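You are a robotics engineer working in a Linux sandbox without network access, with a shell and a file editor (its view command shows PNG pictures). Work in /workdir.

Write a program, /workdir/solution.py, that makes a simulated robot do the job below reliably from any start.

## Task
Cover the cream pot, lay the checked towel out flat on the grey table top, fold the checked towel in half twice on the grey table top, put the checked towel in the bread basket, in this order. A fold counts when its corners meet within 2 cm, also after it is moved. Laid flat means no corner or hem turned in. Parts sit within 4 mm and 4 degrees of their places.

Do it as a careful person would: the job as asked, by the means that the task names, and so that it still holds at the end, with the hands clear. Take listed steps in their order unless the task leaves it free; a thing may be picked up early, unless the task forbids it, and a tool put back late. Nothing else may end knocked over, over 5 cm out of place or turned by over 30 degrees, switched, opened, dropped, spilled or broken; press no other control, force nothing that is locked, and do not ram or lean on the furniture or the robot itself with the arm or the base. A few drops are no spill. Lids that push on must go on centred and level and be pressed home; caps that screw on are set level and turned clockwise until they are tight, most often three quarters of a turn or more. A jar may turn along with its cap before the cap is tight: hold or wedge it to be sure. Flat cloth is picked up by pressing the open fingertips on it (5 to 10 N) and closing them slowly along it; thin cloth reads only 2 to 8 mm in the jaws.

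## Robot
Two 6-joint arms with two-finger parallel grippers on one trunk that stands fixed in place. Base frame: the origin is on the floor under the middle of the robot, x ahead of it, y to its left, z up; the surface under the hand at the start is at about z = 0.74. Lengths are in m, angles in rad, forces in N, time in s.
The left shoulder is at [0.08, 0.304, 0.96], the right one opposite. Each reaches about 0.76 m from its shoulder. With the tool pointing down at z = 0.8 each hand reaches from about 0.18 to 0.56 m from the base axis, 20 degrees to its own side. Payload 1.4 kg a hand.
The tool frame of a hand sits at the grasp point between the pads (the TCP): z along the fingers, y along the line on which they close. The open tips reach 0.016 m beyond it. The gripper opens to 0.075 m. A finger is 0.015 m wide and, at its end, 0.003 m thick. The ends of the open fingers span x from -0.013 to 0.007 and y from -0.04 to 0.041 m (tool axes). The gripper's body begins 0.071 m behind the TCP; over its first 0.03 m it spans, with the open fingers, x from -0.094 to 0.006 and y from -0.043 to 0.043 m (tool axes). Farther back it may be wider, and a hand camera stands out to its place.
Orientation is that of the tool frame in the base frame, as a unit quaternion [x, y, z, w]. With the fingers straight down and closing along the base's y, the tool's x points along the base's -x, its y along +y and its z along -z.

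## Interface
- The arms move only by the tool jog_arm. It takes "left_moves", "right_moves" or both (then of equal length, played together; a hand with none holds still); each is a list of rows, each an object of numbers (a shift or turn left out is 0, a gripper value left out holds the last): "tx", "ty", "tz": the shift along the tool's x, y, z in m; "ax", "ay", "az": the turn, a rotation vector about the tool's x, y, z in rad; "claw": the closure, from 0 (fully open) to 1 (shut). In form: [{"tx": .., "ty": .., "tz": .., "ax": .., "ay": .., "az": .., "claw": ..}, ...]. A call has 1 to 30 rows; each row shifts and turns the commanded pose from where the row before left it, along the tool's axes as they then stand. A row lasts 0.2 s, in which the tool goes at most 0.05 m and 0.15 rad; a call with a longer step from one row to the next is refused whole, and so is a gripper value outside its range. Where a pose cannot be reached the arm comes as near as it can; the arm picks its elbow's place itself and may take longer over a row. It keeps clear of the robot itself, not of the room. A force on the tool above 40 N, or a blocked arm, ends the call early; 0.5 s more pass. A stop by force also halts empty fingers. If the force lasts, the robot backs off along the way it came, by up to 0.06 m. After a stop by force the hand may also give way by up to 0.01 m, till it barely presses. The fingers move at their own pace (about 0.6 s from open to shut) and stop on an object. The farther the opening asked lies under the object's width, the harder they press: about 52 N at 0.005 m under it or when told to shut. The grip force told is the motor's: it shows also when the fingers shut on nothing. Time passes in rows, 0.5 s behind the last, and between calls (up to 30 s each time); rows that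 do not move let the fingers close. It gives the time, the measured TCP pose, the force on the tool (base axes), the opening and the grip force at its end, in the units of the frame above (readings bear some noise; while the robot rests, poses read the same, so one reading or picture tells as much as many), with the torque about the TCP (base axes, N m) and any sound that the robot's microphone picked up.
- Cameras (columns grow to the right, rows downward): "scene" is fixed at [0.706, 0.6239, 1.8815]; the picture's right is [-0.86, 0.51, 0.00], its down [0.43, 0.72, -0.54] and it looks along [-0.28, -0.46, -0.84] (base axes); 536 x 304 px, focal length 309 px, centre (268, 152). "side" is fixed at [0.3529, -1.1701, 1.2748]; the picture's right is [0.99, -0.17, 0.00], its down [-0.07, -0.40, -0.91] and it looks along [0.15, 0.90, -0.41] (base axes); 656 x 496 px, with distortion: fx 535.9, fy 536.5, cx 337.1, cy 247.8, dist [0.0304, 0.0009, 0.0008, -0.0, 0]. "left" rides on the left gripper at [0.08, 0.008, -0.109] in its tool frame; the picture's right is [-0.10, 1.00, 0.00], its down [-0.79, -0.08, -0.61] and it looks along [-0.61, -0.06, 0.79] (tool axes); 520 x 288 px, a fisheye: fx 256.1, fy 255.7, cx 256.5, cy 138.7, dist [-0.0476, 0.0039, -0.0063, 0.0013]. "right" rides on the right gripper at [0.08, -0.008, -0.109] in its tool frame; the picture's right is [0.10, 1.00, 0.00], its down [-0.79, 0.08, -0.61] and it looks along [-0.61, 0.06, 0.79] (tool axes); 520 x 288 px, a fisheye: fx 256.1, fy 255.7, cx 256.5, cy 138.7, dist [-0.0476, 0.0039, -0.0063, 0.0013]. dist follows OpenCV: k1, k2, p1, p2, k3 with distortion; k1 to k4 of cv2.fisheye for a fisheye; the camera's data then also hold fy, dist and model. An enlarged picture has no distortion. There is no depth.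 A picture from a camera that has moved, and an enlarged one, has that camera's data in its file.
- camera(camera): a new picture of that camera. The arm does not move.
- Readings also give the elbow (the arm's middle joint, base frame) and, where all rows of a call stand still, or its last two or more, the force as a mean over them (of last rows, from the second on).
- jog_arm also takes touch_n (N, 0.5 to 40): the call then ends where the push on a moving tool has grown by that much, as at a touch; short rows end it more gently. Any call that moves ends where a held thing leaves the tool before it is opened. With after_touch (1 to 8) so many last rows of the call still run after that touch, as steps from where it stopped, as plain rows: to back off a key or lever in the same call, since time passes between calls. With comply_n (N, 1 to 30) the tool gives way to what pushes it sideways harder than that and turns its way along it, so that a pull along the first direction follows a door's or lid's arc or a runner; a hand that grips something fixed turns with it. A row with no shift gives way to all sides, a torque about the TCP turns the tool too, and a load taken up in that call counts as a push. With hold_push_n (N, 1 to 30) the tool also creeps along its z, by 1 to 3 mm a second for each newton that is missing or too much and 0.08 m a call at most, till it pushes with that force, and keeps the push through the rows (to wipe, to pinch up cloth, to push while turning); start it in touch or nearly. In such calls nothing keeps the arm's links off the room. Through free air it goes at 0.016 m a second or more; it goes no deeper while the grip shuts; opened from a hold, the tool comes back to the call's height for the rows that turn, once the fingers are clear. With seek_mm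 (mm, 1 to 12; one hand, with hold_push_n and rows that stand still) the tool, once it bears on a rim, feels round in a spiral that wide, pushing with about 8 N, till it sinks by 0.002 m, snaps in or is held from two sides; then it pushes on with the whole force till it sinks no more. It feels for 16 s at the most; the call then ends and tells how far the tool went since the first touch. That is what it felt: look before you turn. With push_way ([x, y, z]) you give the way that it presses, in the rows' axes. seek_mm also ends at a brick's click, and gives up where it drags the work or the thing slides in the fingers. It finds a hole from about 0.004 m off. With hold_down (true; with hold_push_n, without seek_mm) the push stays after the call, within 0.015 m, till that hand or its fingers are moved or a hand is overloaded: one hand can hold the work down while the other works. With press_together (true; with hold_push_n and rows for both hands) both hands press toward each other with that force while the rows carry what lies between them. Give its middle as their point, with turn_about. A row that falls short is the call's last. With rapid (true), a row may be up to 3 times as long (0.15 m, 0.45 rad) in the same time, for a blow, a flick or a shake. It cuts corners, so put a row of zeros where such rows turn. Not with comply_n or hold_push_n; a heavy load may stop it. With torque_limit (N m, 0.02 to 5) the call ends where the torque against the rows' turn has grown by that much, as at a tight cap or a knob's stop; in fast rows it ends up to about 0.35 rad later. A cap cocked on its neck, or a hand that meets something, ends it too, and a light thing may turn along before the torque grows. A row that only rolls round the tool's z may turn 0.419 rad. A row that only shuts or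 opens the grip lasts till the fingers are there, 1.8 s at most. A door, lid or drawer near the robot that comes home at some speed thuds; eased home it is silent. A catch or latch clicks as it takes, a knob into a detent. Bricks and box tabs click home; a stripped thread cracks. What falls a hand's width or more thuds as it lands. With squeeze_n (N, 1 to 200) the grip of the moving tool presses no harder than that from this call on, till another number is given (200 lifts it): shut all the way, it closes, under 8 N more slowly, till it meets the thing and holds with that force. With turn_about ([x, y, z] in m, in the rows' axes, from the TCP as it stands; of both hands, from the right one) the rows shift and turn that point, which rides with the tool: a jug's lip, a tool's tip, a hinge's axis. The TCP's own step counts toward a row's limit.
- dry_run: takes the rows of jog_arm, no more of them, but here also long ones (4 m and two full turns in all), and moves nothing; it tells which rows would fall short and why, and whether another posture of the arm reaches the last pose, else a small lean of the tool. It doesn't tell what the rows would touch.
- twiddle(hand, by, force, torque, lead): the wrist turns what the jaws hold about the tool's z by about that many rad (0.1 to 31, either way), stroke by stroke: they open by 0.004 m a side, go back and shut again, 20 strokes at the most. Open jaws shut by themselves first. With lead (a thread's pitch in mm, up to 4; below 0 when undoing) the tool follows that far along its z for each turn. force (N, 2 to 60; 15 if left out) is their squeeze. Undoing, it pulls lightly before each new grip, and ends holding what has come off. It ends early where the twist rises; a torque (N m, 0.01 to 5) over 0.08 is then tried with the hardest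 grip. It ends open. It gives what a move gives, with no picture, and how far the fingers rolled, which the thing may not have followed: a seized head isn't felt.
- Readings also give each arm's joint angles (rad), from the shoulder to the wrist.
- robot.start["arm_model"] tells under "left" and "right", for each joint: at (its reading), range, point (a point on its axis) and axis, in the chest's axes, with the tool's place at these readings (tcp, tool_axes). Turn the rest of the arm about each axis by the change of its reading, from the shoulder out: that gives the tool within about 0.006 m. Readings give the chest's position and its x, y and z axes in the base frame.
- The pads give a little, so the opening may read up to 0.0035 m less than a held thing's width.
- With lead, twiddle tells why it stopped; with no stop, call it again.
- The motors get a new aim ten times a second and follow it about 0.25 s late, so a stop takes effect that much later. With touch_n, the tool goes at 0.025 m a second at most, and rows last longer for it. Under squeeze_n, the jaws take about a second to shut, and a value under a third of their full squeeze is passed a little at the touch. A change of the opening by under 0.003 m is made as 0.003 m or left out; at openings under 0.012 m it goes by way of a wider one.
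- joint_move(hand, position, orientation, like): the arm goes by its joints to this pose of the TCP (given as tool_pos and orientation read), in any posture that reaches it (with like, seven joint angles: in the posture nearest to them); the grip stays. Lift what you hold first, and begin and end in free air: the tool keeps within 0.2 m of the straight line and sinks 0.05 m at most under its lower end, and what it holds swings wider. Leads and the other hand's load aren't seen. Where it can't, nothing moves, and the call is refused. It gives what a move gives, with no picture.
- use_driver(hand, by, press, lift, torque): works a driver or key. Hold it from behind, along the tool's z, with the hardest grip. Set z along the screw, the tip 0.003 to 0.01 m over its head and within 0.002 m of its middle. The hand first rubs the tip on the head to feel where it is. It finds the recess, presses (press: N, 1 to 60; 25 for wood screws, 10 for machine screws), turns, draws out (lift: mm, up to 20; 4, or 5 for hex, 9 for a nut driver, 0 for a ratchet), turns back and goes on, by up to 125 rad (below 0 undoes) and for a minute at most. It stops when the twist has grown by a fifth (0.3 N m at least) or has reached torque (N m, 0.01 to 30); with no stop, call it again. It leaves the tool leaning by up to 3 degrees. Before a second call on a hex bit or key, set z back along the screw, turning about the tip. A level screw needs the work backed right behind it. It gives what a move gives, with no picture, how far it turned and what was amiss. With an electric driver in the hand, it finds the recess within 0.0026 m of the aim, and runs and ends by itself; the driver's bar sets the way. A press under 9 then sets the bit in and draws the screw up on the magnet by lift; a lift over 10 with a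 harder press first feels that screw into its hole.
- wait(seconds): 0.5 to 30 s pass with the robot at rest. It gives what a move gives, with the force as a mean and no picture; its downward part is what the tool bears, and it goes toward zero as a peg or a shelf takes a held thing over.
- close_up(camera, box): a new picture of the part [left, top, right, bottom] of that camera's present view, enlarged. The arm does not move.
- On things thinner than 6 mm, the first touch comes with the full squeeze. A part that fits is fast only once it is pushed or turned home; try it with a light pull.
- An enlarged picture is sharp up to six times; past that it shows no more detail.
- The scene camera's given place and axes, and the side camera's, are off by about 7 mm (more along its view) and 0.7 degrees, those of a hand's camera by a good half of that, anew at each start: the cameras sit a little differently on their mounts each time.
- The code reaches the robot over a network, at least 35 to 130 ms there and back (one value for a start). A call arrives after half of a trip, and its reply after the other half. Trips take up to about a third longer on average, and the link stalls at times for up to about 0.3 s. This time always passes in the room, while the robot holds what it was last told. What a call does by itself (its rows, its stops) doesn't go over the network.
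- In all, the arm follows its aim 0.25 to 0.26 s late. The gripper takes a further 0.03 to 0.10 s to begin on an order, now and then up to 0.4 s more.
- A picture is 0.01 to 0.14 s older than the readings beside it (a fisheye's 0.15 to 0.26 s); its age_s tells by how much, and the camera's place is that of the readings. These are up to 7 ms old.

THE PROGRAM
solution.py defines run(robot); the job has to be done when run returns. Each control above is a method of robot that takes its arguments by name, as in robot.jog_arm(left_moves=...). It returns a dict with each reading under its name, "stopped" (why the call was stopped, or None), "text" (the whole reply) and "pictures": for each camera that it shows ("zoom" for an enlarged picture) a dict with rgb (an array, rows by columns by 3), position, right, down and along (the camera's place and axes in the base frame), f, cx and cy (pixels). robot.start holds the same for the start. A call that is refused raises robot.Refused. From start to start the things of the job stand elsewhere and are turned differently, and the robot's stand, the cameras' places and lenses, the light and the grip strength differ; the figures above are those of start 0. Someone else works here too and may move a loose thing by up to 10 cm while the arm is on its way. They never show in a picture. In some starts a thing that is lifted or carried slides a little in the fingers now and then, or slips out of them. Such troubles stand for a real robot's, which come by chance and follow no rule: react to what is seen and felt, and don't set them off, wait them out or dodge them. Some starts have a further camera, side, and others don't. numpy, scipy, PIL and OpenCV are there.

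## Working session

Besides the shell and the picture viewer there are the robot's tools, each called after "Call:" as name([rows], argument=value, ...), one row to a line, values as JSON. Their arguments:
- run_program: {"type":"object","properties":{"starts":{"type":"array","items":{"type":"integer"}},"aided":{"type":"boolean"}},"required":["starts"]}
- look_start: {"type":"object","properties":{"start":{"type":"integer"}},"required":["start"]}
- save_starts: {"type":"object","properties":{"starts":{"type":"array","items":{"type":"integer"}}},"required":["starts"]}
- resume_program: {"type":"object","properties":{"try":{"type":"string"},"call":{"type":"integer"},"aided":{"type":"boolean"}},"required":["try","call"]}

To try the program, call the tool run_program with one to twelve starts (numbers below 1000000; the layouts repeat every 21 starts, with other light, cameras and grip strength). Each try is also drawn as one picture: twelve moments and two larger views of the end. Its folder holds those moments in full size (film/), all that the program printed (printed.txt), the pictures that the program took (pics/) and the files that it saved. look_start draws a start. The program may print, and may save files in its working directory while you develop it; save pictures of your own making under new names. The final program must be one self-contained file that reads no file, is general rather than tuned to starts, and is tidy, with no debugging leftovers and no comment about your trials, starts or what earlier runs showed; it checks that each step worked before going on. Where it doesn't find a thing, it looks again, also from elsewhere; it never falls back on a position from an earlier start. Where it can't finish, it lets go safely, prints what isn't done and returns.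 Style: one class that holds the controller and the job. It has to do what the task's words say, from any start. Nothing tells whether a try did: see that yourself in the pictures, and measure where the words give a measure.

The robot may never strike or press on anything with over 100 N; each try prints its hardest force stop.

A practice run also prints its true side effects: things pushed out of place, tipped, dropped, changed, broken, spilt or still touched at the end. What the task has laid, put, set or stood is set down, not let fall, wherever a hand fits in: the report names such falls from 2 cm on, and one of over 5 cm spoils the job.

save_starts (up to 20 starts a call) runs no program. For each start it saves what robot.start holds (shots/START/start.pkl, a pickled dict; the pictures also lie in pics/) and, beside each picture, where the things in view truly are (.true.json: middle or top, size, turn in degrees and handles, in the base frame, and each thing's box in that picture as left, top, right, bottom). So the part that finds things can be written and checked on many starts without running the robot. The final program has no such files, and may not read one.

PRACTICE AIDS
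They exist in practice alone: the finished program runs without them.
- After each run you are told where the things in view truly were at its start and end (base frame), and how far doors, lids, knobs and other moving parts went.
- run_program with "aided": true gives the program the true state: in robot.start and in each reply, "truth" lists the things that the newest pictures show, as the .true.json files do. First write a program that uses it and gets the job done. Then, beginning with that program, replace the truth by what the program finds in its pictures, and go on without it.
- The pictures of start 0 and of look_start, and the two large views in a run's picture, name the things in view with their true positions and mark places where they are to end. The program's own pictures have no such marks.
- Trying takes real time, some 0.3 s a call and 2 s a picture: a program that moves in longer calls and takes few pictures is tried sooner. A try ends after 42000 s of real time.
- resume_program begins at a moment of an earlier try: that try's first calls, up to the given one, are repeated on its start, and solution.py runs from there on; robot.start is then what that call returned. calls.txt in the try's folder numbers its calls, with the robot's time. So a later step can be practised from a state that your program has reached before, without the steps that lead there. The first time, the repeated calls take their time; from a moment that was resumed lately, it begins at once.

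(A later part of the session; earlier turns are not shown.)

```bash
cd /workdir; cat src/50_fold.py
```

```text
    # ------------------------------------------------------------------ folding the towel and putting it away

    def frame_of(self, towel):
        """The middle of the rectangle round the towel, and the steps from there to its far and its left side."""
        box = self.rectangle_of(towel)[0]
        ahead, aside = sorted((box[1:3] - box[:2]) / 2, key=lambda step: -abs(unit(step) @ way(self.table_turn)))
        return box.mean(0), ahead * np.sign(ahead @ way(self.table_turn)), aside * np.sign(aside @ across(way(self.table_turn)))

    @staticmethod
    def reach_of(towel, point, direction):
        """How far the stripes that run in a direction go on from a point."""
        steps, aside = np.arange(0, 0.3, CELL / 2), np.linspace(-0.5, 0.5, 20, endpoint=False) * CHECK
        band = point + steps[:, None, None] * direction + aside[:, None] * across(direction)
        swing = abs(on_map(towel.blue, band) @ np.exp(2j * np.pi * aside / CHECK)) * on_map(towel.mask, band).any(1)
        return steps[swing > 0.45 * np.median(swing[swing > 0])].max()

    @staticmethod
    def course(origin, direction, heading, steps):
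        """Places along a line, from rows of the distance, the height and the fingers' backward slant."""
        return [slanted(origin + distance * direction, height, heading, -slant * direction) for distance, height, slant in steps]

    def trail(self, courses):
        """Lift the cloth clear of the table and trail it out along its course."""
        self.move({hand: [np.r_[self.place[hand][:2], course[0][2], self.place[hand][3:]]] for hand, course in courses.items()}, pace=0.03)
        self.note("shot2", "lifted")
        self.move({hand: course[:1] for hand, course in courses.items()}, pace=0.03, rest=4)
        self.check_hold(courses)
        self.note("shot2", "hangs")
        self.move({hand: course[1:] for hand, course in courses.items()}, pace=0.02, rest=1)
        self.check_hold(courses)
        self.note("shot2", "down")

    @staticmethod
    def phase_of(blue, mask, point, direction):
        """The swing of a map's blueness with the checks along a direction, near a point, as a complex number."""
        offsets = GRID[mask] - point[:2]
        weights = np.exp(-(norm(offsets) / 0.035)**2) + 1e-12
        swing = blue[mask] - np.average(blue[mask], weights=weights)
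        return np.average(swing * np.exp(-2j * np.pi * (offsets @ direction) / CHECK), weights=weights)

    def midway(self, towel, point, direction, length):
        """The middle of the cloth, so long in a direction, on a line through a point, judged by the hems that show."""
        middles = []
        for step in (direction, -direction):
            end = point + self.reach_of(towel, point, step) * step
            beyond = end + np.outer([0.008], step) + np.outer([-0.02, 0, 0.02], across(step))
            if on_map(towel.seen, beyond).all() and (abs(self.on_table(beyond)) < TABLE_HALF).all():
                middles.append(end - (length / 2 + 0.004) * step)
        return np.mean(middles or [point], 0)

    def crease_of(self, towel, along, direction, length, insets):
        """The cloth's middle line, which runs between two rows of checks, with a point so far in from each of its ends."""
        def on_line(point):
            return point + self.miss(crease, towel.blue, towel.mask, point) * direction

        middle = self.frame_of(towel)[0]
        line = [self.midway(towel, middle + share * along, direction, length) for share in np.linspace(-0.7, 0.7, 7)]
        border = np.exp(1.33j * np.sign(sum(self.phase_of(towel.blue, towel.mask, point, direction).imag for point in line)))
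        crease = SimpleNamespace(direction=direction, border=border, mask=towel.mask, ends=[])
        self.note("aim", [round(1000 * float(self.miss(crease, towel.blue, towel.mask, point))) for point in line])
        for points, outward, inset in zip((line[4:], line[:3]), (unit(along), -unit(along)), insets):
            point = on_line(np.median(points, 0))
            crease.ends.append(on_line(point + (self.reach_of(towel, point, outward) - inset) * outward))
        return crease

    def miss(self, crease, blue, mask, point):
        """How far a crease lies from a point, by the checks on a map."""
        return -np.angle(self.phase_of(blue, mask, point, crease.direction) / crease.border) * CHECK / (2 * np.pi)

    def pinch_crease(self, crease, places):
        """Press the fingertips down on both sides of a crease, look that they are evenly placed, and pinch it up."""
        def press_miss(hand):
            view = self.look(hand)
            blue, seen = self.mapped(view, self.blueness(view), self.fingertips(hand)[2])
            return self.miss(crease, blue, seen & crease.mask, self.fingertips(hand))

        unsure = places
        self.hover(places, CREASE_BITE)
        for tries_left in range(3, -1, -1):
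            self.press(unsure, 0.0012, 3)
            misses = {hand: press_miss(hand) for hand in unsure}
            self.note("misses", {hand: round(1000 * off, 1) for hand, off in misses.items()})
            unsure = {hand: shifted(places[hand], 0.6 * off * crease.direction) for hand, off in misses.items() if abs(off) > 0.0035}
            if not unsure or not tries_left:
                break
            places.update(unsure)
            self.nudge({hand: 0.045 * UP for hand in unsure}, 0.025)
            self.move({hand: [shifted(place, rise=0.02)] for hand, place in unsure.items()})
        self.level(places)
        self.floor.update({hand: self.fingertips(hand)[2] - TABLE_Z for hand in places})
        if not self.gather(places, CREASE_BITE, 0.03):
            raise RuntimeError("the jaws do not catch the crease")
        self.note("ridge", *places)

    def fold_lengthwise(self, towel):
        """Pinch up the middle of both short hems and trail the two halves out, one on the other. Returns the strip."""
        ahead, aside = self.frame_of(towel)[1:]
        crease = self.crease_of(towel, aside, unit(ahead), TOWEL_SHORT, (0.016, 0.016))
        self.pinch_crease(crease, {hand: self.grasp_place(hand, point, aside, 0.15) for hand, point in zip(HANDS, crease.ends)})
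        apart = norm(self.fingertips("left") - self.fingertips("right"))
        start = min(-0.02, self.abreast(0.56))
        travel = min(0.23, start - self.abreast(0.29))
        centre = np.clip(self.on_table(np.array([0.4, 0.05]))[1], self.basket_edge + 0.29, 0.33)
        steps = [(share * travel, height, slant) for share, height, slant in
                 ((0, 0.172, 0), (0, 0.15, 0), (0.3, 0.13, 0.08), (0.55, 0.097, 0.2), (0.88, 0.045, 0.54), (1, 0.022, 0.6))]
        self.trail({hand: self.course(self.spot(start, centre + apart / 2 * SIDE[hand]), -way(self.table_turn),
                                      self.table_turn + np.pi / 2 * np.sign(self.place[hand][3] - self.table_turn), steps) for hand in HANDS})
        self.let_go(HANDS, 0.035)
        return self.checked(self.overlook(centre), TOWEL_LONG, TOWEL_SHORT / 2)

    def take_ridge(self, towel):
        """Pinch up a ridge across the strip at its first crease, where both layers follow, and take the ridge's other end by its flanks."""
        ahead, aside = self.frame_of(towel)[1:]
        crease, ahead = self.crease_of(towel, ahead, unit(aside), TOWEL_LONG, (0.024, 0.012)), unit(ahead)
        far = self.grasp_place("left", crease.ends[0], ahead, 0.05)
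        if far is None:
            raise RuntimeError("the towel lies out of reach")
        near = place_at(crease.ends[1], 0, bearing(ahead), max(far[4], np.interp(crease.ends[1][0], [0.28, 0.32], [0, 0.15])))
        self.park("left")
        self.pinch_crease(crease, {"right": near})
        self.move({"right": [rolled(shifted(self.place["right"], 0.004 * ahead, self.floor["right"] - 0.002), 1.1)]}, pace=0.02)
        self.settle(["right"], 0.003, 1)
        self.note("shot2", "aside")
        self.move({"left": [shifted(far, 0.05 * crease.direction, 0.16), shifted(far, 0.012 * ahead, 0.075)]}, claw=0.49, rest=2)
        towel = self.towel_in([self.look("left", WIDE_BOX)])
        beside = [far[:2] + 2 * CHECK * side * crease.direction for side in (1, -1)]
        hems = [self.reach_of(towel, point - 0.03 * ahead, ahead) - 0.054 for point in beside]
        misses = [self.miss(crease, towel.blue, towel.mask, point) for point in beside]
        self.note("hem", np.array(hems) * 1000, np.array(misses) * 1000, far, self.floor)
        far = shifted(far, np.mean(hems) * ahead + np.mean(misses) * crease.direction, self.floor["left"])
        self.move({"left": [shifted(far, rise=0.045)]}, pace=0.025)
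        self.settle(["left"], 0.0015, 3)
        self.nudge({"left": -0.034 * UP})
        self.settle(["left"], 0.003, 1)
        self.note("ridge", "left")
        self.grip(["left"], 0)
        self.note("shot2", "gripped", self.opening("left"))
        self.check_hold(HANDS)

    def fold_across(self, towel):
        """Hang the strip by its middle over the table's left edge and draw it back, which lays both halves out evenly. Returns the packet."""
        self.take_ridge(towel)
        apart, far = norm(self.fingertips("left") - self.fingertips("right")) + 0.004, self.place["left"][:2]
        ahead, heading = way(self.table_turn), self.table_turn
        # Both hands tilt the hanging cloth to the slant that it keeps when one hand holds it alone.
        self.move({"left": [place_at(far, 0.24, heading + 0.05, 0.19, -0.45), place_at(far + [-0.025, 0.05], 0.29, heading - 0.05, 0.62, -0.44)],
                   "right": [place_at(far - apart * ahead, 0.24, heading - 0.05, 0.12, 0.7),
                             place_at(far + [-0.025, 0.05] - 0.913 * apart * ahead, 0.29 - 0.408 * apart, heading + 0.1, 0.57, 0.67)]}, pace=0.03, rest=2)
        self.check_hold(HANDS)
        self.note("shot2", "tilted")
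        self.let_go(["right"], 0.03)
        self.park("right")
        lane = max(-0.215, self.abreast(0.3))
        travel = max(0.3, TABLE_HALF[1] - self.on_table(np.array([0.4, 0.08]))[1])
        course = [place_at(self.spot(lane + 0.15 * max(inward, 0), TABLE_HALF[1] - inward), height, heading - 0.3 * lying, 0.6 - 0.45 * lying, 0.6 * lying)
                  for inward, height, lying in ((-0.06, 0.27, 0), (-0.06, 0.1, 0), (0.02, 0.08, 0.3), (0.14, 0.04, 0.85), (travel, 0.022, 1))]
        self.move({"left": course[:1]}, pace=0.035, rest=3)
        self.note("shot2", "hangs")
        self.move({"left": course[1:]}, pace=0.022, rest=1)
        self.check_hold(["left"])
        self.note("shot2", "drawn")
        self.let_go(["left"], 0.025)
        return self.checked(self.overlook(TABLE_HALF[1] - travel + 0.11), TOWEL_LONG / 2, TOWEL_SHORT / 2)

    def checked(self, towel, long, short):
        """Pass a folded towel on if it is no bigger than it should be: a layer whose corner is off stands out."""
        box = self.rectangle_of(towel)[0]
        excess = np.sort(norm(box[1:3] - box[:2])) - [short, long]
        self.note("folded", towel, excess)
        if excess.max() > 0.03 or excess.min() < -0.01:
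            raise RuntimeError("the corners of the fold do not meet")
        return towel

    def scoop(self, towel):
        """Slide the right hand's lower finger under the last crease and shut the jaws on all four layers."""
        middle, ahead, aside = self.frame_of(towel)
        inward = unit(aside)
        crease = middle - inward * self.reach_of(towel, middle, -inward)
        start = place_at(crease - 0.003 * inward - 0.004 * unit(ahead), 0.018, bearing(ahead), 0, 1.1)
        self.move({"right": [self.raised("right"), shifted(start, rise=0.1), shifted(start, rise=0.02)]}, claw=0.47)
        self.settle(["right"], 0.0025, 2)
        self.nudge({"right": -0.026 * UP})
        self.nudge({"right": np.r_[0.052 * inward, 0]}, 0.005, touch_n=18)
        self.grip(["right"], 0)
        self.note("scooped", self.opening("right"))
        self.check_hold(["right"])
        self.move({"right": [place_at(crease, 0.07, start[3], 0, 0.8)]}, pace=0.025)

    def put_in_basket(self, towel):
        """Draw the packet by its crease in a bend over the basket's rim, so that its corners trail all the way."""
        self.park("left")
        self.confirm_basket()
        self.scoop(towel)
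        along = way(self.basket[2])
        course = [place_at(self.basket[:2] + ahead * along + aside * across(along), height, self.basket[2] + heading, 0, cant)
                  for ahead, aside, height, heading, cant in
                  ((0.12, 0.26, 0.12, 0.3, 0.4), (0.165, 0.12, 0.14, 0.1, 0.3), (0.165, 0, 0.15, -0.4, 0.3), (0.11, -0.06, 0.15, -1.1, 0.4),
                   (0.02, -0.04, 0.11, -1.6, 0.5), (-0.07, 0, 0.03, -1.57, 0.4))]
        for part in (course[:2], course[2:4], course[4:]):
            self.move({"right": part}, pace=0.025)
            self.note("shot2", "drawn")
        self.check_hold(["right"])
        self.let_go(["right"], 0.03)
        towel = self.checked(self.towel_in([self.view_down("right", self.basket, 0.22)]), TOWEL_LONG / 2, TOWEL_SHORT / 2)
        self.note("in basket", self.off_basket(towel.points).max())
        if self.off_basket(towel.points).max() > 0.01:
            raise RuntimeError("the towel does not lie in the basket")

    def confirm_basket(self):
        """Look at the basket anew, since it may have been moved."""
        views = [self.look("scene")]
        for swing in (-0.6, 0.6, 0):
            self.regard("right", at_height(self.basket, TABLE_Z), 0.26, swing)
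            views.append(self.look("right"))
        if not self.find_basket(views):
            raise RuntimeError("the basket is not to be seen")

    # ------------------------------------------------------------------ the whole job

    def lid_sits(self):
        hand = min(HANDS, key=lambda hand: norm(self.pot[:3] - SHOULDER[hand]))
        self.park(OTHER[hand])
        sits = self.inspect_pot(hand) and self.covered()
        self.park(hand)
        return sits

    def come_to_rest(self):
        """Lower whatever a hand still holds, let it go and take both hands clear."""
        for hand in HANDS:
            self.take_stock(hand)
            with contextlib.suppress(*SETBACKS):
                if self.holds(hand):
                    self.move({hand: [place_at(self.place[hand], 0.03, *self.place[hand][3:])]}, pace=0.02, touch_n=12)
            with contextlib.suppress(*SETBACKS):
                self.give_up_hold(hand)

    def work(self):
        """Take the steps in their order, and start over where one goes wrong."""
        self.survey()
        for _ in range(5):
            self.done = 0
            self.cover_pot()
            self.done = 1
            self.note("COVERED")
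            towel = self.flatten()
            self.done = 2
            self.note("FLAT")
            try:
                towel = self.fold_across(self.fold_lengthwise(towel))
                self.done = 3
                self.put_in_basket(towel)
                if self.lid_sits():
                    return
            except SETBACKS as setback:
                self.note("TROUBLE", setback)
                self.recover()
        raise RuntimeError("the towel does not come out neatly")

    def run(self):
        try:
            self.work()
            print("The job is done.")
        except (*SETBACKS, self.robot.Refused) as setback:
            self.come_to_rest()
            print(f"Not done: {', '.join(STEPS[self.done:])} ({setback}).")
```

```bash
cd /workdir; cat src/40_towel.py
```

```text
    # ------------------------------------------------------------------ handling cloth

    def grasp_place(self, hand, point, along, leeway=1.2):
        """The place on the table whose jaws close most nearly across a direction, with little lean; None if out of reach."""
        outward = bearing(point - SHOULDER[hand][:2])
        choices = []
        for offset, flip, lean in itertools.product(np.arange(-12, 13) * 0.1, (0, np.pi), np.arange(-12, 19) * 0.05):
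            roll = wrap(bearing(along) + flip + offset - outward)
            cost = 2 * abs(offset) + 0.7 * abs(lean) + 0.1 * abs(roll) + max(abs(roll) - 1.6, 0)
            if abs(offset) <= leeway and abs(roll) < JOINT_HIGH[5] + 0.3:
                choices.append((cost, outward + roll, lean))
        for _, heading, lean in sorted(choices):
            clear = outside(self.board, BOARD_HALF, point + np.outer([-0.028, 0.028], across(way(heading)))).min() > 0.006
            if clear and all(self.orientation(hand, place_at(point, height, heading, lean), 0) is not None for height in (-0.035, 0.04)):
                return place_at(point, 0, heading, lean)
        return None

    def hover(self, places, width):
        """Bring the open hands over their places on the table."""
        if any(place is None for place in places.values()):
            raise RuntimeError("the towel lies out of reach")
        self.move({hand: [self.raised(hand), shifted(place, rise=0.11), shifted(place, rise=0.02)] for hand, place in places.items()},
                  claw=1 - width / FULL_OPENING)

    def press(self, places, within=0.0025, tries=2):
        """Set the fingertips down on the table from just over their places."""
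        self.settle(places, within, tries)
        # The soft arm slides outward as it presses, so it aims a little toward its shoulder.
        self.nudge({hand: np.r_[0.005 * unit(SHOULDER[hand][:2] - place[:2]), -0.03] for hand, place in places.items()})

    def bear(self, paths, claw=None):
        """Follow poses while the fingertips press on the table with a steady force."""
        down = np.mean([-UP @ path[0][1] for path in paths.values()], 0)
        self.follow(paths, claw, hold_push_n=8, push_way=unit(down).tolist())

    def unevenness(self, hand):
        """Which fingertip bears the load, from -1 to 1 along the line on which they close."""
        force, torque = (np.array(self.state[hand + key]) @ self.reading(hand)[1] for key in ("_force", "_ft_torque"))
        return np.clip((torque[0] + FINGERTIP[2] * force[1]) / min(force[2], -3) / (self.opening(hand) / 2 + 0.002), -1, 1)

    def level(self, hands):
        """Roll the pressing hands till both fingertips bear."""
        rolls = dict.fromkeys(hands, 0.0)
        for _ in range(4):
            paths = {}
            for hand, roll in rolls.items():
                position, axes = self.aimed[hand]
                new = axes @ turn([roll, 0, 0])
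                paths[hand] = [(position + (axes - new) @ FINGERTIP, new)] * 2
            self.bear(paths)
            rolls = {hand: -0.016 * self.unevenness(hand) for hand in hands}
            if max(map(abs, rolls.values())) < 0.007:
                return

    def gather(self, places, width, rise):
        """Shut the pressing fingertips and lift them. Tells whether they caught cloth."""
        closure = 1 - width / FULL_OPENING
        try:
            self.bear({hand: [self.aimed[hand]] * 3 for hand in places}, [closure, closure, 1])
            self.move({hand: [shifted(place, rise=rise)] for hand, place in places.items()}, pace=0.02)
        except RuntimeError:
            return False
        self.note("pinched", {hand: round(self.opening(hand), 4) for hand in places})
        return all(map(self.holds, places))

    def pinch(self, hand, place, width=FULL_OPENING):
        self.hover({hand: place}, width)
        self.press({hand: place})
        return self.gather({hand: place}, width, 0.05)

    def holds(self, hand):
        return 0.0011 < self.opening(hand) < 0.025

    def check_hold(self, hands):
        if not all(map(self.holds, hands)):
            raise RuntimeError("the towel has slipped from the jaws")

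    def can_take(self, hand, corner):
        return self.grasp_place(hand, corner.tip + INSET * corner.inward, corner.inward, 0.9) is not None

    def corner_place(self, hand, corner, least=INSET):
        """The place for pinching a corner as near its tip as can be, and the opening for it."""
        for inset in least + np.arange(4) * 0.005:
            place = self.grasp_place(hand, corner.tip + inset * corner.inward, corner.inward)
            if place is not None:
                return place, min(2 * inset + 0.01, FULL_OPENING)
        raise RuntimeError("the towel lies out of reach")

    def take_corner(self, hand, corner, least=INSET):
        """Look at a corner from close by and pinch it. Returns the corner as it looked."""
        for inset in least + np.array([0, 0.003, 0.009]):
            self.move({hand: [self.raised(hand), shifted(self.corner_place(hand, corner, inset)[0], rise=0.13)]}, claw=0, rest=2)
            corner = self.same_corner(self.towel_in([self.look(hand, WIDE_BOX)]), corner)
            self.note("corner", hand, corner.tip, round(corner.likeness, 2))
            if self.pinch(hand, *self.corner_place(hand, corner, inset)):
                self.backward[hand] = corner.inward @ way(self.place[hand][3]) < 0
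                return corner
        raise RuntimeError("the jaws do not catch the corner")

    def take_hem(self, hem):
        """Pinch both corners of a hem, the first giving slack for the second."""
        first = max(HANDS, key=lambda hand: norm(hem.corners[hand].tip - SHOULDER[hand][:2]))
        second = OTHER[first]
        self.take_corner(first, hem.corners[first])
        self.move({first: [shifted(self.place[first], 0.025 * unit(hem.corners[second].tip - hem.corners[first].tip), -0.02)]})
        self.take_corner(second, hem.corners[second])
        self.check_hold(HANDS)

    def let_go(self, hands, gap=0.045):
        """Open the jaws and draw the fingers back off the cloth."""
        self.settle(hands, 0.004, 1)
        self.note("setting", *hands)
        self.grip(hands, gap)
        backs = {hand: -0.045 * self.pose(hand)[1][:, 2] for hand in hands}
        self.move({hand: [shifted(self.place[hand], back[:2], back[2] + rise) for rise in (0, 0.06)] for hand, back in backs.items()}, pace=0.025)

    def give_up_hold(self, hand):
        """Open the jaws and take the hand away, first from the trunk if it is near."""
        self.grip([hand], FULL_OPENING)
        if self.place[hand][0] < 0.24:
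            self.nudge({hand: np.array([0.03, 0, 0.01])})
        self.park(hand)

    def set_down(self, hand):
        """Lower what a hand trails onto the free part of the table and leave it there."""
        aside = np.clip(self.on_table(self.place[hand])[1], self.basket_edge + 0.15, TABLE_HALF[1] - 0.08)
        self.move({hand: [self.station(hand, self.lane, aside, 0.03)]})
        self.let_go([hand], 0.06)
        self.park(hand)

    def recover(self):
        """After a setback: set down on the table what the hands hold, and take them clear."""
        holder = next((hand for hand in HANDS if self.holds(hand) and self.place[hand][2] > TABLE_Z + 0.08), None)
        for hand in HANDS:
            if hand != holder:
                self.give_up_hold(hand)
        if holder:
            self.trail_out(holder, CORNER_HANG)
            self.set_down(holder)

    # ------------------------------------------------------------------ laying the towel out flat

    def span_places(self, ahead, centre, height, apart, trailing=0.0):
        """Places of both hands with the towel between them; its corners point inward, or by an angle toward the robot."""
        places = {}
        for hand in HANDS:
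            place = self.station(hand, ahead, centre + apart / 2 * SIDE[hand], height, SIDE[hand] * (np.pi * self.backward[hand] - np.pi / 2 - trailing))
            # The wrists reach high up only with the fingers leaning forward.
            place[4:] = np.interp(height, [0.1, 0.39], [0, 0.55]) * way(self.table_turn - place[3])
            places[hand] = place
        return places

    def stretch(self, most=0.6):
        """Hang the towel between the hands and draw them apart till it is taut, or so far at most. Returns how far apart they are."""
        def distance():
            return norm(self.fingertips("left") - self.fingertips("right"))

        centre = min(self.centre, self.on_table(np.array([0.4, 0.1]))[1])
        apart = np.clip(distance() - 0.02, 0.3, most - 0.04)
        ends = self.span_places(-0.13, centre, 0.38, apart)
        middle = (self.place["left"][:2] + self.place["right"][:2] + ends["left"][:2] + ends["right"][:2]) / 4
        line = unit(unit(self.place["left"][:2] - self.place["right"][:2]) + across(way(self.table_turn)))
        self.move({hand: [place_at(middle + apart / 2 * SIDE[hand] * line, 0.24, (self.place[hand][3] + ends[hand][3]) / 2), ends[hand]]
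                   for hand in HANDS}, pace=0.04)
        with contextlib.suppress(RuntimeError):
            self.move({hand: [place] for hand, place in self.span_places(-0.13, centre, 0.38, most).items()}, pace=0.012, touch_n=9)
        self.check_hold(HANDS)
        self.note("stretched", round(distance(), 3))
        return distance()

    def lay(self, apart, course, yaws=(0, 0)):
        """Swing the towel, hanging between both hands, through (ahead, height) pairs, one to a row; yaws are for the hands low and high."""
        centre = min(self.centre, TABLE_HALF[1] - 0.035 - apart / 2)
        steps = [self.span_places(ahead, centre, height, apart - 0.01, np.interp(height, [0.04, 0.15], yaws)) for ahead, height in course]
        self.move({hand: [steps[0][hand]] for hand in HANDS}, pace=0.03, rest=5)
        self.check_hold(HANDS)
        self.note("hanging")
        self.move({hand: [step[hand] for step in steps[1:]] for hand in HANDS}, pace=0.148, rest=1, rapid=True)
        self.check_hold(HANDS)

    def lay_toward(self, apart):
        """Draw the hanging towel toward the robot, so that its lower hem stays behind and lies free."""
        self.lay(apart, [(self.board_edge - 0.013, 0.335), (-0.09, 0.29), (-0.19, 0.2), (-0.25, 0.11), (-0.25, 0.03)])

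    def lay_away(self, apart, hang=HEM_HANG, yaws=(0.75, 0.6)):
        """Swing the hanging towel toward the robot and, while it trails, lay it out up to the board."""
        end = self.board_edge - 0.036
        back = max(end - 0.232, self.abreast(0.225))
        swing = [(0.24, hang + 0.08), (0.14, hang + 0.08), (0, hang + 0.08), (0.02, hang + 0.055), (0.06, hang - 0.03), (0.11, 0.55 * hang), (0.165, 0.3 * hang)]
        self.lay(apart, [(back + ahead, height) for ahead, height in swing] + [(end - 0.04, 0.045), (end - 0.018, 0.036), (end, 0.03)], yaws)

    def trail_out(self, hand, hang):
        """Lift the towel, which hangs by so much from one hand, and trail it out along the table to that hand's side."""
        side, limit = SIDE[hand], TABLE_HALF[1] - 0.04
        tail = np.clip(self.on_table(np.array([0.4, -0.18 * side]))[1], self.basket_edge + 0.08, limit - 0.05)
        head = min(tail + 0.48 * side, limit)
        height = np.sqrt(max((hang - 0.04)**2 - (head - tail)**2, 0.08**2))
        self.move({hand: [np.r_[self.place[hand][:2], max(self.place[hand][2], TABLE_Z + 0.3), self.place[hand][3:]],
                          self.station(hand, self.lane, tail + 0.1 * side, hang + 0.03), self.station(hand, self.lane, tail, hang + 0.03),
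                          self.station(hand, self.lane, tail + 0.08 * side, hang - 0.025), self.station(hand, self.lane, head, height)]})
        return head

    def draw_out(self, hand, hang):
        """Trail the towel out with one hand and find its tail with the other."""
        other = OTHER[hand]
        head = self.trail_out(hand, hang)
        self.check_hold([hand])
        self.move({other: [self.station(other, self.lane - 0.08, head - 0.44 * SIDE[hand], 0.3, 0)]}, claw=0, rest=2)
        towel = self.towel_in([self.look(other, WIDE_BOX)])
        self.note("shot", "tail")
        return self.outermost(towel, towel.points, SIDE[other] * across(way(self.table_turn)))

    def take_heap(self, hand, towel):
        """Pinch the towel somewhere near its middle."""
        for aside in (0.05, -0.05, 0):
            towel = self.towel_in([self.view_down(hand, towel.points.mean(0))])
            depth = ndimage.distance_transform_edt(towel.mask)[towel.mask] * CELL
            points = towel.points[depth > min(0.045, 0.8 * depth.max())]
            point = points[norm(points - towel.points.mean(0) - [0, aside]).argmin()]
            if self.pinch(hand, self.grasp_place(hand, point, point - SHOULDER[hand][:2])):
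                return
        raise RuntimeError("the jaws do not catch the towel")

    def take_any_corner(self, towel, doubt):
        """Take a corner that shows, or else draw the towel out till one does. Returns the hand that has it."""
        def nearer(point):
            return "left" if point[1] > -0.02 else "right"

        corners = [corner for corner in towel.corners if corner.likeness > 0.3 + doubt and self.can_take(nearer(corner.tip), corner)]
        corner = max(corners, key=lambda corner: corner.likeness, default=None)
        hand = nearer(corner.tip if corner else towel.points.mean(0) + [0, 0.1])
        self.park(OTHER[hand])
        if corner is None:
            self.take_heap(hand, towel)
            corner = self.draw_out(hand, HEAP_HANG)
            self.set_down(hand)
            hand = OTHER[hand]
        self.take_corner(hand, corner)
        return hand

    def take_apex(self, hand, apart):
        """Lay down the stretched towel and move one hand on to the corner that trails on its side."""
        side, held = SIDE[hand], OTHER[hand]
        self.lay_away(apart, np.interp(apart, [HEM_SPAN, DIAGONAL_SPAN], [HEM_HANG - 0.03, DIAGONAL_HANG]), (0, 0))
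        self.let_go([hand])
        over = self.station(hand, max(-0.24, self.abreast(0.28)), self.on_table(self.place[held])[1] + 0.5 * side, 0.28, -1.2 * side)
        self.move({hand: [self.raised(hand), over]}, claw=0, rest=2)
        towel = self.towel_in([self.look(hand, WIDE_BOX)])
        self.note("shot", "apex")
        beyond = towel.points[norm(towel.points - self.place[held][:2]) > 0.34]
        if not len(beyond):
            raise RuntimeError("the towel's corner is not in view")
        return self.take_corner(hand, self.same_corner(towel, self.outermost(towel, beyond, -way(self.table_turn - 0.35 * side))))

    def open_up(self, held):
        """From a corner in one hand, change holds till a long hem is stretched between both. Returns how far apart they are."""
        apart = 0.0
        for _ in range(5):
            hand = OTHER[held]
            if apart < LEAST_SPAN:
                self.give_up_hold(hand)
                self.take_corner(hand, self.draw_out(held, CORNER_HANG))
                apart = self.stretch()
            likeness, apart = self.take_apex(hand, apart).likeness, self.stretch()
            if LEAST_SPAN < apart < HEM_SPAN:
                return apart
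            # A tail is often tucked under, so the hand that surely has a corner keeps it.
            held, apart = (hand, apart) if likeness > 0.4 else (held, 0.0)
        raise RuntimeError("the towel does not open")

    def long_hems(self, towel):
        """Pairs of corners between which a long hem lies on top, the likeliest first."""
        hems = []
        for pair in itertools.combinations(towel.corners, 2):
            left, right = sorted(pair, key=lambda corner: -self.on_table(corner.tip)[1])
            length, along = norm(left.tip - right.tip), unit(left.tip - right.tip)
            inward = across(along) * np.sign(across(along) @ (left.inward + right.inward))
            strip = np.linspace(left.tip - 0.04 * along, right.tip + 0.04 * along, 30) + 0.025 * inward
            aligned = (on_map(towel.weave * towel.mask, strip) * np.exp(-4j * bearing(along))).real.mean()
            score = aligned - 4 * abs(length - TOWEL_LONG) + 0.15 * (left.likeness + right.likeness)
            if score > 0.3 and -0.11 < length - TOWEL_LONG < 0.03 and self.can_take("left", left) and self.can_take("right", right):
                hems.append(SimpleNamespace(score=score, corners={"left": left, "right": right}, far=inward @ way(self.table_turn) < 0,
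                                            clean=min(left.likeness, right.likeness) > 0.3 and length > TOWEL_LONG - 0.03))
        return sorted(hems, key=lambda hem: -hem.score)

    def side_corners(self, towel, sign):
        """The towel's two far corners or, with sign -1, its two near ones, each under the hand on its side."""
        ahead = way(self.table_turn)
        return {hand: self.outermost(towel, towel.points, sign * ahead + SIDE[hand] * across(ahead)) for hand in HANDS}

    def is_flat(self, towel):
        """Whether the towel shows its whole size and its hems their whole length."""
        far, near = self.side_corners(towel, 1), self.side_corners(towel, -1)
        ring = np.array([corner.tip for corner in (far["left"], far["right"], near["right"], near["left"])])
        short = [TOWEL_LONG, TOWEL_SHORT] * 2 - norm(ring - np.roll(ring, -1, 0))
        self.note("flat?", round(towel.area, 3), short, self.rectangle_of(towel)[1], self.on_table(ring)[:, 0])
        return towel.area > 0.98 and abs(short).max() < 0.02

    def slide(self, strokes):
        """Drag the cloth under closed fingertips, each by a step that ends at a place."""
        places = {hand: shifted(end, -step) for hand, (end, step) in strokes.items()}
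        self.note("slide", strokes)
        self.hover(places, 0)
        self.press(places, 0.004, 1)
        self.bear({hand: [(self.aimed[hand][0] + np.r_[share * step, 0], self.aimed[hand][1]) for share in np.r_[0, np.linspace(0, 1, 10), 1]]
                   for hand, (_, step) in strokes.items()})
        self.note("dragged", {hand: (self.fingertips(hand) - places[hand][:3], self.state[hand + "_force"]) for hand in places})
        for hand in places:
            self.take_stock(hand)
        self.lift(places, 0.06)

    def smooth(self, towel):
        """Drag the near ends of the towel's sides out with a fingertip each. Tells whether any lagged."""
        far, near = self.side_corners(towel, 1), self.side_corners(towel, -1)
        hem, strokes = far["left"].tip - far["right"].tip, {}
        if towel.area < 0.78 or abs(norm(hem) - TOWEL_LONG) > 0.035 or not all(
                any(norm(corner.tip - end.tip) < 0.02 for corner in towel.corners) for end in near.values()):
            return False
        for hand, corner in near.items():
            back, inward = across(unit(hem)), -SIDE[hand] * unit(hem)
            home = far[hand].tip + (TOWEL_SHORT + 0.006) * back
            side = way(bearing(corner.inward) + SIDE[hand] * np.pi / 4)
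            for up in np.arange(0.03, 0.11, 0.01) if 0.014 < norm(home - corner.tip) < 0.11 else ():
                start = corner.tip + up * side - 0.025 * SIDE[hand] * across(side)
                step = home - up * back + 0.025 * inward - start
                step += 0.006 * unit(step)
                end = self.grasp_place(hand, start + step, back)
                if end is not None and (abs(self.on_table(end)) < TABLE_HALF - 0.012).all():
                    strokes[hand] = end, step
                    break
        if strokes:
            self.slide(strokes)
        return bool(strokes)

    def draw_back(self, towel):
        """Drag the far corners up to the board again, which pulls out what smoothing has left. Tells whether there was room."""
        far, strokes = self.side_corners(towel, 1), {}
        centre = min(self.on_table(far["left"].tip + far["right"].tip - self.table_middle)[1] / 2, TABLE_HALF[1] - 0.25)
        for hand, corner in far.items():
            step = self.spot(self.board_edge - 0.008, centre + (TOWEL_LONG / 2 + 0.004) * SIDE[hand]) - corner.tip
            end = self.grasp_place(hand, corner.tip + 0.035 * corner.inward + step, way(self.table_turn))
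            if end is None or norm(step) > 0.15:
                return False
            strokes[hand] = end, step
        if max(step @ way(self.table_turn) for _, step in strokes.values()) < 0.018:
            return False
        self.slide(strokes)
        return True

    def flatten(self):
        """Lay the towel toward the robot, which frees its far hem, and out again by that hem, till it lies flat."""
        swings, strokes, setbacks = 1, 0, 0
        for _ in range(30):
            towel = self.find_towel()
            self.note("laid")
            if self.is_flat(towel):
                return towel
            hems = self.long_hems(towel) if setbacks < 2 else []
            ready = [hem for hem in hems if hem.far and hem.clean and (swings == 0 or swings < 3 and towel.area > 0.85)]
            self.note("ROUND", round(towel.area, 2), [(round(hem.score, 2), hem.far, hem.clean) for hem in hems], [round(c.likeness, 2) for c in towel.corners])
            try:
                strokes = (strokes + 1) * bool(strokes < 5 and (strokes and self.draw_back(towel) or strokes < 4 and self.smooth(towel)))
                if strokes:
                    continue
                if hems:
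                    self.take_hem((ready or hems)[0])
                    hand, apart = "right", self.stretch(HEM_SPAN)
                else:
                    hand, apart = self.take_any_corner(towel, 0.4 * setbacks), 0.0
                if apart < LEAST_SPAN:
                    ready, apart = [], self.open_up(hand)
                self.note("LAY", round(apart, 3), "away" if ready else "toward")
                (self.lay_away if ready else self.lay_toward)(apart)
                self.let_go(HANDS)
                # Hems on a towel that shows only half its size may be those of two layers.
                swings, setbacks = (swings + 1) * bool(ready), (setbacks + 1) * (bool(hems) and towel.area < 0.56)
            except SETBACKS as setback:
                self.note("TROUBLE", setback)
                setbacks += 1
                self.recover()
        raise RuntimeError("the towel does not lie flat")
```

```bash
cd /workdir; cat src/20_camera.py src/25_things.py
```

```text
    # ------------------------------------------------------------------ cameras and their calibration

    def view_of(self, camera, picture):
        """A picture with its camera's pose, corrected if the camera rides on a hand."""
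        view = dict(picture, camera=camera, axes=np.c_[picture["right"], picture["down"], picture["along"]])
        if camera in HANDS:
            offset, tilt = self.told_mount[camera]
            axes = Rotation.from_matrix(view["axes"] @ tilt.T).as_matrix()
            view.update(reading=(view["position"] - axes @ offset, axes), opening=self.opening(camera))
            self.locate(view)
        return view

    def locate(self, view):
        position, axes = view["tool"] = self.corrected(view["camera"], *view["reading"])
        offset, tilt = self.mount[view["camera"]]
        view.update(position=position + axes @ offset, axes=axes @ tilt)

    def look(self, camera, box=None):
        if box is None:
            return self.view_of(camera, self.robot.camera(camera=camera)["pictures"][camera])
        return self.view_of(camera, self.robot.close_up(camera=camera, box=box)["pictures"]["zoom"])

    def look_at(self, hand, point, radius):
        """A hand's enlarged picture of what lies within a radius of a point."""
        view = dict(self.robot.start["pictures"][hand], camera=hand, reading=self.reading(hand))
        self.locate(view)
        size = np.array(view["rgb"].shape[1::-1])
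        middle, half = np.clip(project(view, point[:3]), 0, size), radius * view["f"] / norm(point[:3] - view["position"])
        return self.look(hand, np.clip([middle - half, middle + half], 0, size).astype(int).ravel().tolist())

    def regard(self, hand, point, distance, swing=0.0):
        """Point the fingers at something from a distance, so that the camera sees it clear of them."""
        for lean in np.arange(0, 1, 0.05):
            place = np.r_[point[:3], bearing(point[:2] - SHOULDER[hand][:2]) + swing, lean, 0]
            place[:3] -= distance * axes_at(place)[:, 2]
            if self.orientation(hand, place, 0.1) is not None:
                break
        self.move({hand: [self.raised(hand), place]}, claw=0, rest=2)

    @staticmethod
    def gripper_in(views):
        """What stays dark in all of a hand's views: its own gripper and the rim of the lens."""
        light = np.percentile([view["rgb"].max(2) for view in views], 80, axis=0)
        return light < 0.62 * np.median(light[:90, 130:390])

    @staticmethod
    def finger_peaks(gripper):
        """The two pixels at which the open fingers end."""
        labels = ndimage.label(gripper)[0]
        rows, columns = np.nonzero(labels[:200, 120:400] == np.bincount(labels[gripper]).argmax())
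        peaks = []
        for half in (columns < 140, columns >= 140):
            top = half & (rows <= rows[half].min() + 1)
            peaks.append([120 + columns[top].mean(), rows[half].min() - 0.5])
        return np.array(peaks)

    @staticmethod
    def matches(views, grippers):
        """Rows of two views' numbers and their sight lines to one and the same feature."""
        sift = cv2.SIFT_create(900, contrastThreshold=0.015)
        features = []
        for view in views:
            grey = cv2.resize(cv2.cvtColor(view["rgb"], cv2.COLOR_RGB2GRAY), None, fx=2, fy=2, interpolation=cv2.INTER_CUBIC)
            free = ~ndimage.binary_dilation(grippers[view["camera"]], iterations=5)
            points, marks = sift.detectAndCompute(grey, cv2.resize(free.astype(np.uint8), None, fx=2, fy=2))
            pixels = (np.array([point.pt for point in points]) - 0.75) / 2
            features.append((sight_lines(view, pixels), np.sqrt(marks / marks.sum(1, keepdims=True))))
        rows = []
        for first, second in itertools.combinations(range(len(views)), 2):
            (lines, marks), (other_lines, other_marks) = features[first], features[second]
            unlike = 1 - marks @ other_marks.T
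            best, two = unlike.argmin(1), np.partition(unlike, 1, axis=1)
            sure = np.flatnonzero((two[:, 0] < 0.52 * two[:, 1]) & (unlike.argmin(0)[best] == np.arange(len(best))))
            if len(sure) >= 8:
                rows += [np.r_[first, second, lines[k], other_lines[best[k]]] for k in sure[::len(sure) // 60 + 1]]
        return np.array(rows).reshape(-1, 8)

    def calibrate(self, views):
        """Fit the joints' zero errors and the cameras' mounts so that sight lines to a feature meet.

        Returns the number of features that agree in the end.
        """
        own = {hand: [view for view in views if view["camera"] == hand] for hand in HANDS}
        grippers = {hand: self.gripper_in(own[hand]) for hand in HANDS}
        peaks = {hand: self.finger_peaks(grippers[hand]) for hand in HANDS}
        pairs = self.matches(views, grippers)
        first, second = pairs[:, :2].astype(int).T
        spread = np.r_[0.005, 0.01, 0.01, 0.05, 0.05, 0.05, [0.02] * 3, [0.003] * 3, [0.005] * 3]

        def misses(guess):
            for hand, errors in zip(HANDS, guess.reshape(2, -1) * spread):
                self.joint_error[hand], self.base_error[hand] = errors[:6], errors[6:9]
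                self.mount[hand] = self.told_mount[hand][0] + errors[9:12], self.told_mount[hand][1] @ turn(errors[12:])
            for view in views:
                self.locate(view)
            places, axes = (np.array([view[key] for view in views]) for key in ("position", "axes"))
            one = np.einsum("nij,nj->ni", axes[first], pairs[:, 2:5])
            two = np.einsum("nij,nj->ni", axes[second], pairs[:, 5:8])
            base = unit(places[second] - places[first])
            across = np.cross(base, one)
            return (across * two).sum(1) / np.hypot(norm(across), norm(np.cross(base, two))) * views[0]["f"]

        def cost(guess, scale):
            miss = misses(guess)
            terms = [0.6 * np.sign(miss) * np.sqrt(np.log1p((miss / scale)**2)), guess]
            for hand in HANDS:
                view = own[hand][0]
                seen = project(view, view["tool"][0] + FINGER_PEAKS @ view["tool"][1].T) - peaks[hand]
                drift = np.mean([view["tool"][0] - view["reading"][0] for view in own[hand]], 0)
                terms += [3 * np.tanh(seen.ravel() / 6) * 2, drift / 0.002]
            return np.concatenate(terms)

        guess = np.zeros(2 * len(spread))
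        for scale in (8, 2, 0.6):
            guess = least_squares(cost, guess, args=(scale,), max_nfev=7).x
        return int((abs(misses(guess)) < 1).sum())

    def survey(self):
        """Look over the table from several postures with both hands, calibrate on these views and find the things."""
        views = []
        for rise in (0, 0.04, 0.08):
            for x, y, z, heading, lean in ((0.33, 0.3, 1.03, 1.2, 0), (0.3, 0.3, 1.06, -0.2, 0.25), (0.43, 0.17, 1.07, -0.5, 0.6),
                                           (0.43, 0.14, 0.93, 0.1, 0.3), (0.41, 0.33, 0.93, -0.7, 0.3), (0.29, 0.22, 0.94, -0.3, 0.35),
                                           (0.33, 0.22, 0.99, 0.1, 0), (0.35, 0.24, 1.02, -1.4, 0)):
                self.move({hand: [[x, (y + rise) * SIDE[hand], z + rise / 2, heading * SIDE[hand], lean, 0]] for hand in HANDS}, claw=0, rest=2)
                views += [self.look(hand) for hand in HANDS]
            agreeing = self.calibrate(views[-32:])
            self.note("calibrated", agreeing)
            shown = views[-16:] + [self.look("scene")]
            self.pot, self.lid = self.blue_things(views[-16:])
            if agreeing > 150 and self.find_table(shown) and self.find_basket(shown) and self.lid is not None:
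                self.find_board(shown)
                self.centre = np.clip(self.on_table(np.array([0.4, 0.0]))[1], 0.29, 0.345)
                self.lane = max(-0.17, self.abreast(0.35))
                return
        raise RuntimeError("the table, the basket or the pot is not to be seen")

    # ------------------------------------------------------------------ finding the table, the basket, the pot and its lid

    @staticmethod
    def blueness(view):
        logs = np.log(cv2.GaussianBlur(view["rgb"].astype(np.float32), (0, 0), 0.8) + 6)
        return logs[..., 2] - logs[..., 0]

    def blue_in(self, view, margin):
        """The pixels that are bluer than the grey things by a margin."""
        blue = self.blueness(view)
        lit = view["rgb"][..., 2] > 0.42 * np.median(view["rgb"][..., 2][abs(blue - 0.1) < 0.25])
        return lit & (blue > np.median(blue[abs(blue - 0.1) < 0.25]) + margin)

    def mapped(self, view, values, height):
        """A picture's values laid on the map at some height, and where the picture shows the map at all."""
        pixels = project(view, at_height(GRID, height)).astype(np.float32)
        seen = cv2.remap(1 - self.hidden(view), pixels, None, cv2.INTER_NEAREST) > 0
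        return cv2.remap(values.astype(np.float32), pixels, None, cv2.INTER_LINEAR, borderMode=cv2.BORDER_REPLICATE), seen

    def find_rectangle(self, views, height, half, belongs, guess, reach):
        """Middle and turn of a rectangle, and how well it shows.

        belongs tells, from 0 to 1, which points are of it, given their blueness and lightness beside the table's.
        """
        votes, weights = 0, 0.2
        for view in views:
            blue, seen = self.mapped(view, self.blueness(view), height)
            light = self.mapped(view, np.log(view["rgb"].mean(2) + 6), height)[0]
            bare = seen & (norm(GRID - [0.5, 0.05]) < 0.2) & (abs(blue - 0.15) < 0.35)
            if bare.sum() > 500:
                weight = seen * (0.3 / norm(at_height(GRID, height) - view["position"]))
                vote = belongs(blue - np.median(blue[bare]), light - np.median(light[bare]))
                # What stands high enlarges a thing in some views, so a vote against counts more.
                weight *= 2 - 1.5 * vote
                votes, weights = votes + weight * (2 * vote - 1), weights + weight
        sides = np.repeat(1j**np.arange(4), 24)
        outline = sides * (1 + 1j * np.tile(np.linspace(-0.85, 0.85, 24), 4))
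        outline = outline.real * half[0] + 1j * outline.imag * half[1]
        best, lever = np.array(guess, float), np.array([1, 1, 1 / max(half)])
        for step in (0.02, 0.005, 0.001):
            blurred = ndimage.gaussian_filter(votes / weights, (0.4 * step + 0.002) / CELL)
            poses = best + np.array(list(itertools.product(*(np.arange(-far, far + 1e-6, size) for far, size in zip(reach, step * lever)))))
            scores = 0
            for sign in (1, -1):
                points = poses[:, :1] + 1j * poses[:, 1:2] + np.exp(1j * poses[:, 2:]) * (outline - sign * (step + 0.004) * sides)
                scores += sign * on_map(blurred, np.stack([points.real, points.imag], -1)).mean(1) / 2
            best, reach = poses[scores.argmax()], 1.2 * step * lever
        return best, scores.max()

    def find_table(self, views):
        pose, shown = self.find_rectangle(views, TABLE_Z, TABLE_HALF, lambda blue, light: np.exp(-(blue / 0.11)**2 - (light / 0.9)**4), [0.6, 0, 0], [0.2, 0.5, 1])
        self.table_middle, self.table_turn = pose[:2], pose[2]
        self.note("table", pose, round(shown, 2))
        return shown > 0.1

    def find_wooden(self, views, height, half, guess, reach):
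        """A wooden rectangle's pose, its corners on the table, and whether it shows."""
        pose, shown = self.find_rectangle(views, height, half, lambda blue, _: np.clip(-2 * blue - 0.3, 0, 1), np.r_[guess, self.table_turn], reach)
        return pose, self.on_table(pose[:2] + (SIGNS * half) @ np.array([way(pose[2]), across(way(pose[2]))])), shown > 0.15

    def find_basket(self, views):
        pose, corners, shows = self.find_wooden(views, BASKET_TOP, BASKET_HALF, self.spot(-0.05, 0), [0.25, 0.5, 0.8])
        self.note("basket", pose, shows)
        if shows:
            self.basket, self.basket_edge = pose, corners[:, 1].max()
        return shows

    def find_board(self, views):
        pose, corners, shows = self.find_wooden(views, TABLE_Z + 0.006, BOARD_HALF, self.pot[:2], [0.06, 0.1, 0.45])
        self.board = pose if shows else np.r_[self.pot[:2] + BOARD_HALF[1] / 2 * across(way(self.table_turn)), self.table_turn]
        self.board_edge = corners[:, 0].min() if shows else self.on_table(self.pot)[0] - BOARD_HALF[0]
        self.note("board", pose, self.board_edge, shows)

    def agreed(self, views, masks, height, radius):
        """How well the views agree, for each point of the map, that a disc at some height lies within their masks."""
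        maps = [self.mapped(view, mask, height) for view, mask in zip(views, masks)]
        share = sum(values * seen for values, seen in maps) / np.maximum(sum(seen for _, seen in maps), 2)
        return cv2.filter2D(share**2, -1, disc(radius) / disc(radius).sum())

    def blue_things(self, views):
        """Rough poses of the pot and of its lid, from where all views agree on solid blue or on cream within blue."""
        blues = [self.blue_in(view, 0.35) for view in views]
        solids = [blue.astype(np.uint8) for blue in blues]
        for solid in solids:
            for contour in cv2.findContours(solid, cv2.RETR_EXTERNAL, cv2.CHAIN_APPROX_SIMPLE)[0]:
                cv2.fillConvexPoly(solid, cv2.convexHull(contour), 1)
        low, high = (self.agreed(views, solids, height, 0.028) for height in (TABLE_Z + 0.017, POT_RIM - 0.012))
        cream = low * self.agreed(views, [solid & ~blue for solid, blue in zip(solids, blues)], POT_RIM - 0.008, 0.016)
        is_open = cream.max() > 0.15
        best = np.unravel_index((low * high + 3 * is_open * cream).argmax(), low.shape)
        pot = np.r_[GRID[best], POT_RIM, 0, 0]
        if high[best] < 0.15:
            return None, None
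        if not is_open:
            return pot, pot.copy()
        others = [solid & ~silhouette(view, round_body(POT, pot)) for view, solid in zip(views, solids)]
        low = self.agreed(views, others, TABLE_Z + 0.017, 0.028) * (norm(GRID - pot[:2]) > 0.06)
        self.note("blue", pot[:2], GRID.reshape(-1, 2)[low.argmax()], np.array([high[best], cream.max(), low.max()]))
        return pot, np.r_[GRID.reshape(-1, 2)[low.argmax()], TABLE_Z + 0.013, 0, 0] if low.max() > 0.3 else None

    def fit_round(self, views, shape, guess, tilting, rising=0.01, cover=None):
        """Fit a round blue thing to its outlines. Returns its pose and the share of the outlines that fits.

        The first ring shows badly, so an outline counts only where another ring is outermost.
        tilting and rising tell how unsure the guess is; cover holds the points of a thing in front.
        """
        ways = way(np.linspace(0, 2 * np.pi, 48, endpoint=False))
        spread = np.r_[0.02, 0.02, rising, tilting, tilting, [0.002 * (len(views) > 1)] * 3 * len(views)]
        scales = [view["f"] / norm(view["position"] - guess[:3]) for view in views]
        covers = [self.hidden(view) > 0 if cover is None else ndimage.binary_dilation(silhouette(view, cover), iterations=6) for view in views]
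        masks = []
        for view, covered in zip(views, covers):
            patches = ndimage.label(ndimage.binary_opening(self.blue_in(view, 0.27) & ~covered, iterations=2))[0]
            inside = patches[silhouette(view, round_body(shape, guess))]
            masks.append((patches > 0) & np.isin(patches, np.flatnonzero(np.bincount(inside) > 0.03 * len(inside))))

        def bodies(errors):
            return round_body(shape, guess + (errors * spread)[:5]) + (errors * spread)[5:].reshape(-1, 1, 1, 3)

        def misses(errors):
            return np.concatenate([((project(view, body) @ ways).max((0, 1)) - bound)[usable] / scale
                                   for view, body, scale, (bound, usable) in zip(views, bodies(errors), scales, bounds)])

        def cost(errors, margin):
            miss = misses(errors)
            return np.r_[np.sign(miss) * np.sqrt(np.log1p((6 * miss / margin)**2)), errors]

        errors = np.zeros(len(spread))
        for margin in (0.015, 0.012, 0.008, 0.005, 0.003):
            bounds = []
            for view, mask, covered, body, scale in zip(views, masks, covers, bodies(errors), scales):
                blot = np.argwhere(mask & (ndimage.distance_transform_edt(~silhouette(view, body)) < margin * scale))[:, ::-1]
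                if len(blot) < 100:
                    return guess, 0.0
                pixels = project(view, body).reshape(-1, 2)
                outermost = (pixels @ ways).argmax(0)
                in_sight = ndimage.map_coordinates(ndimage.binary_erosion(~covered, iterations=3), pixels[outermost].T[::-1], order=0)
                bounds.append(((blot @ ways).max(0) + 0.5, in_sight & (outermost >= body.shape[1])))
            errors = least_squares(cost, errors, args=(margin,), max_nfev=15).x
        return guess + (errors * spread)[:5], (abs(misses(errors)) < 0.0012).sum() / max(len(misses(errors)), 14 * len(views))
```

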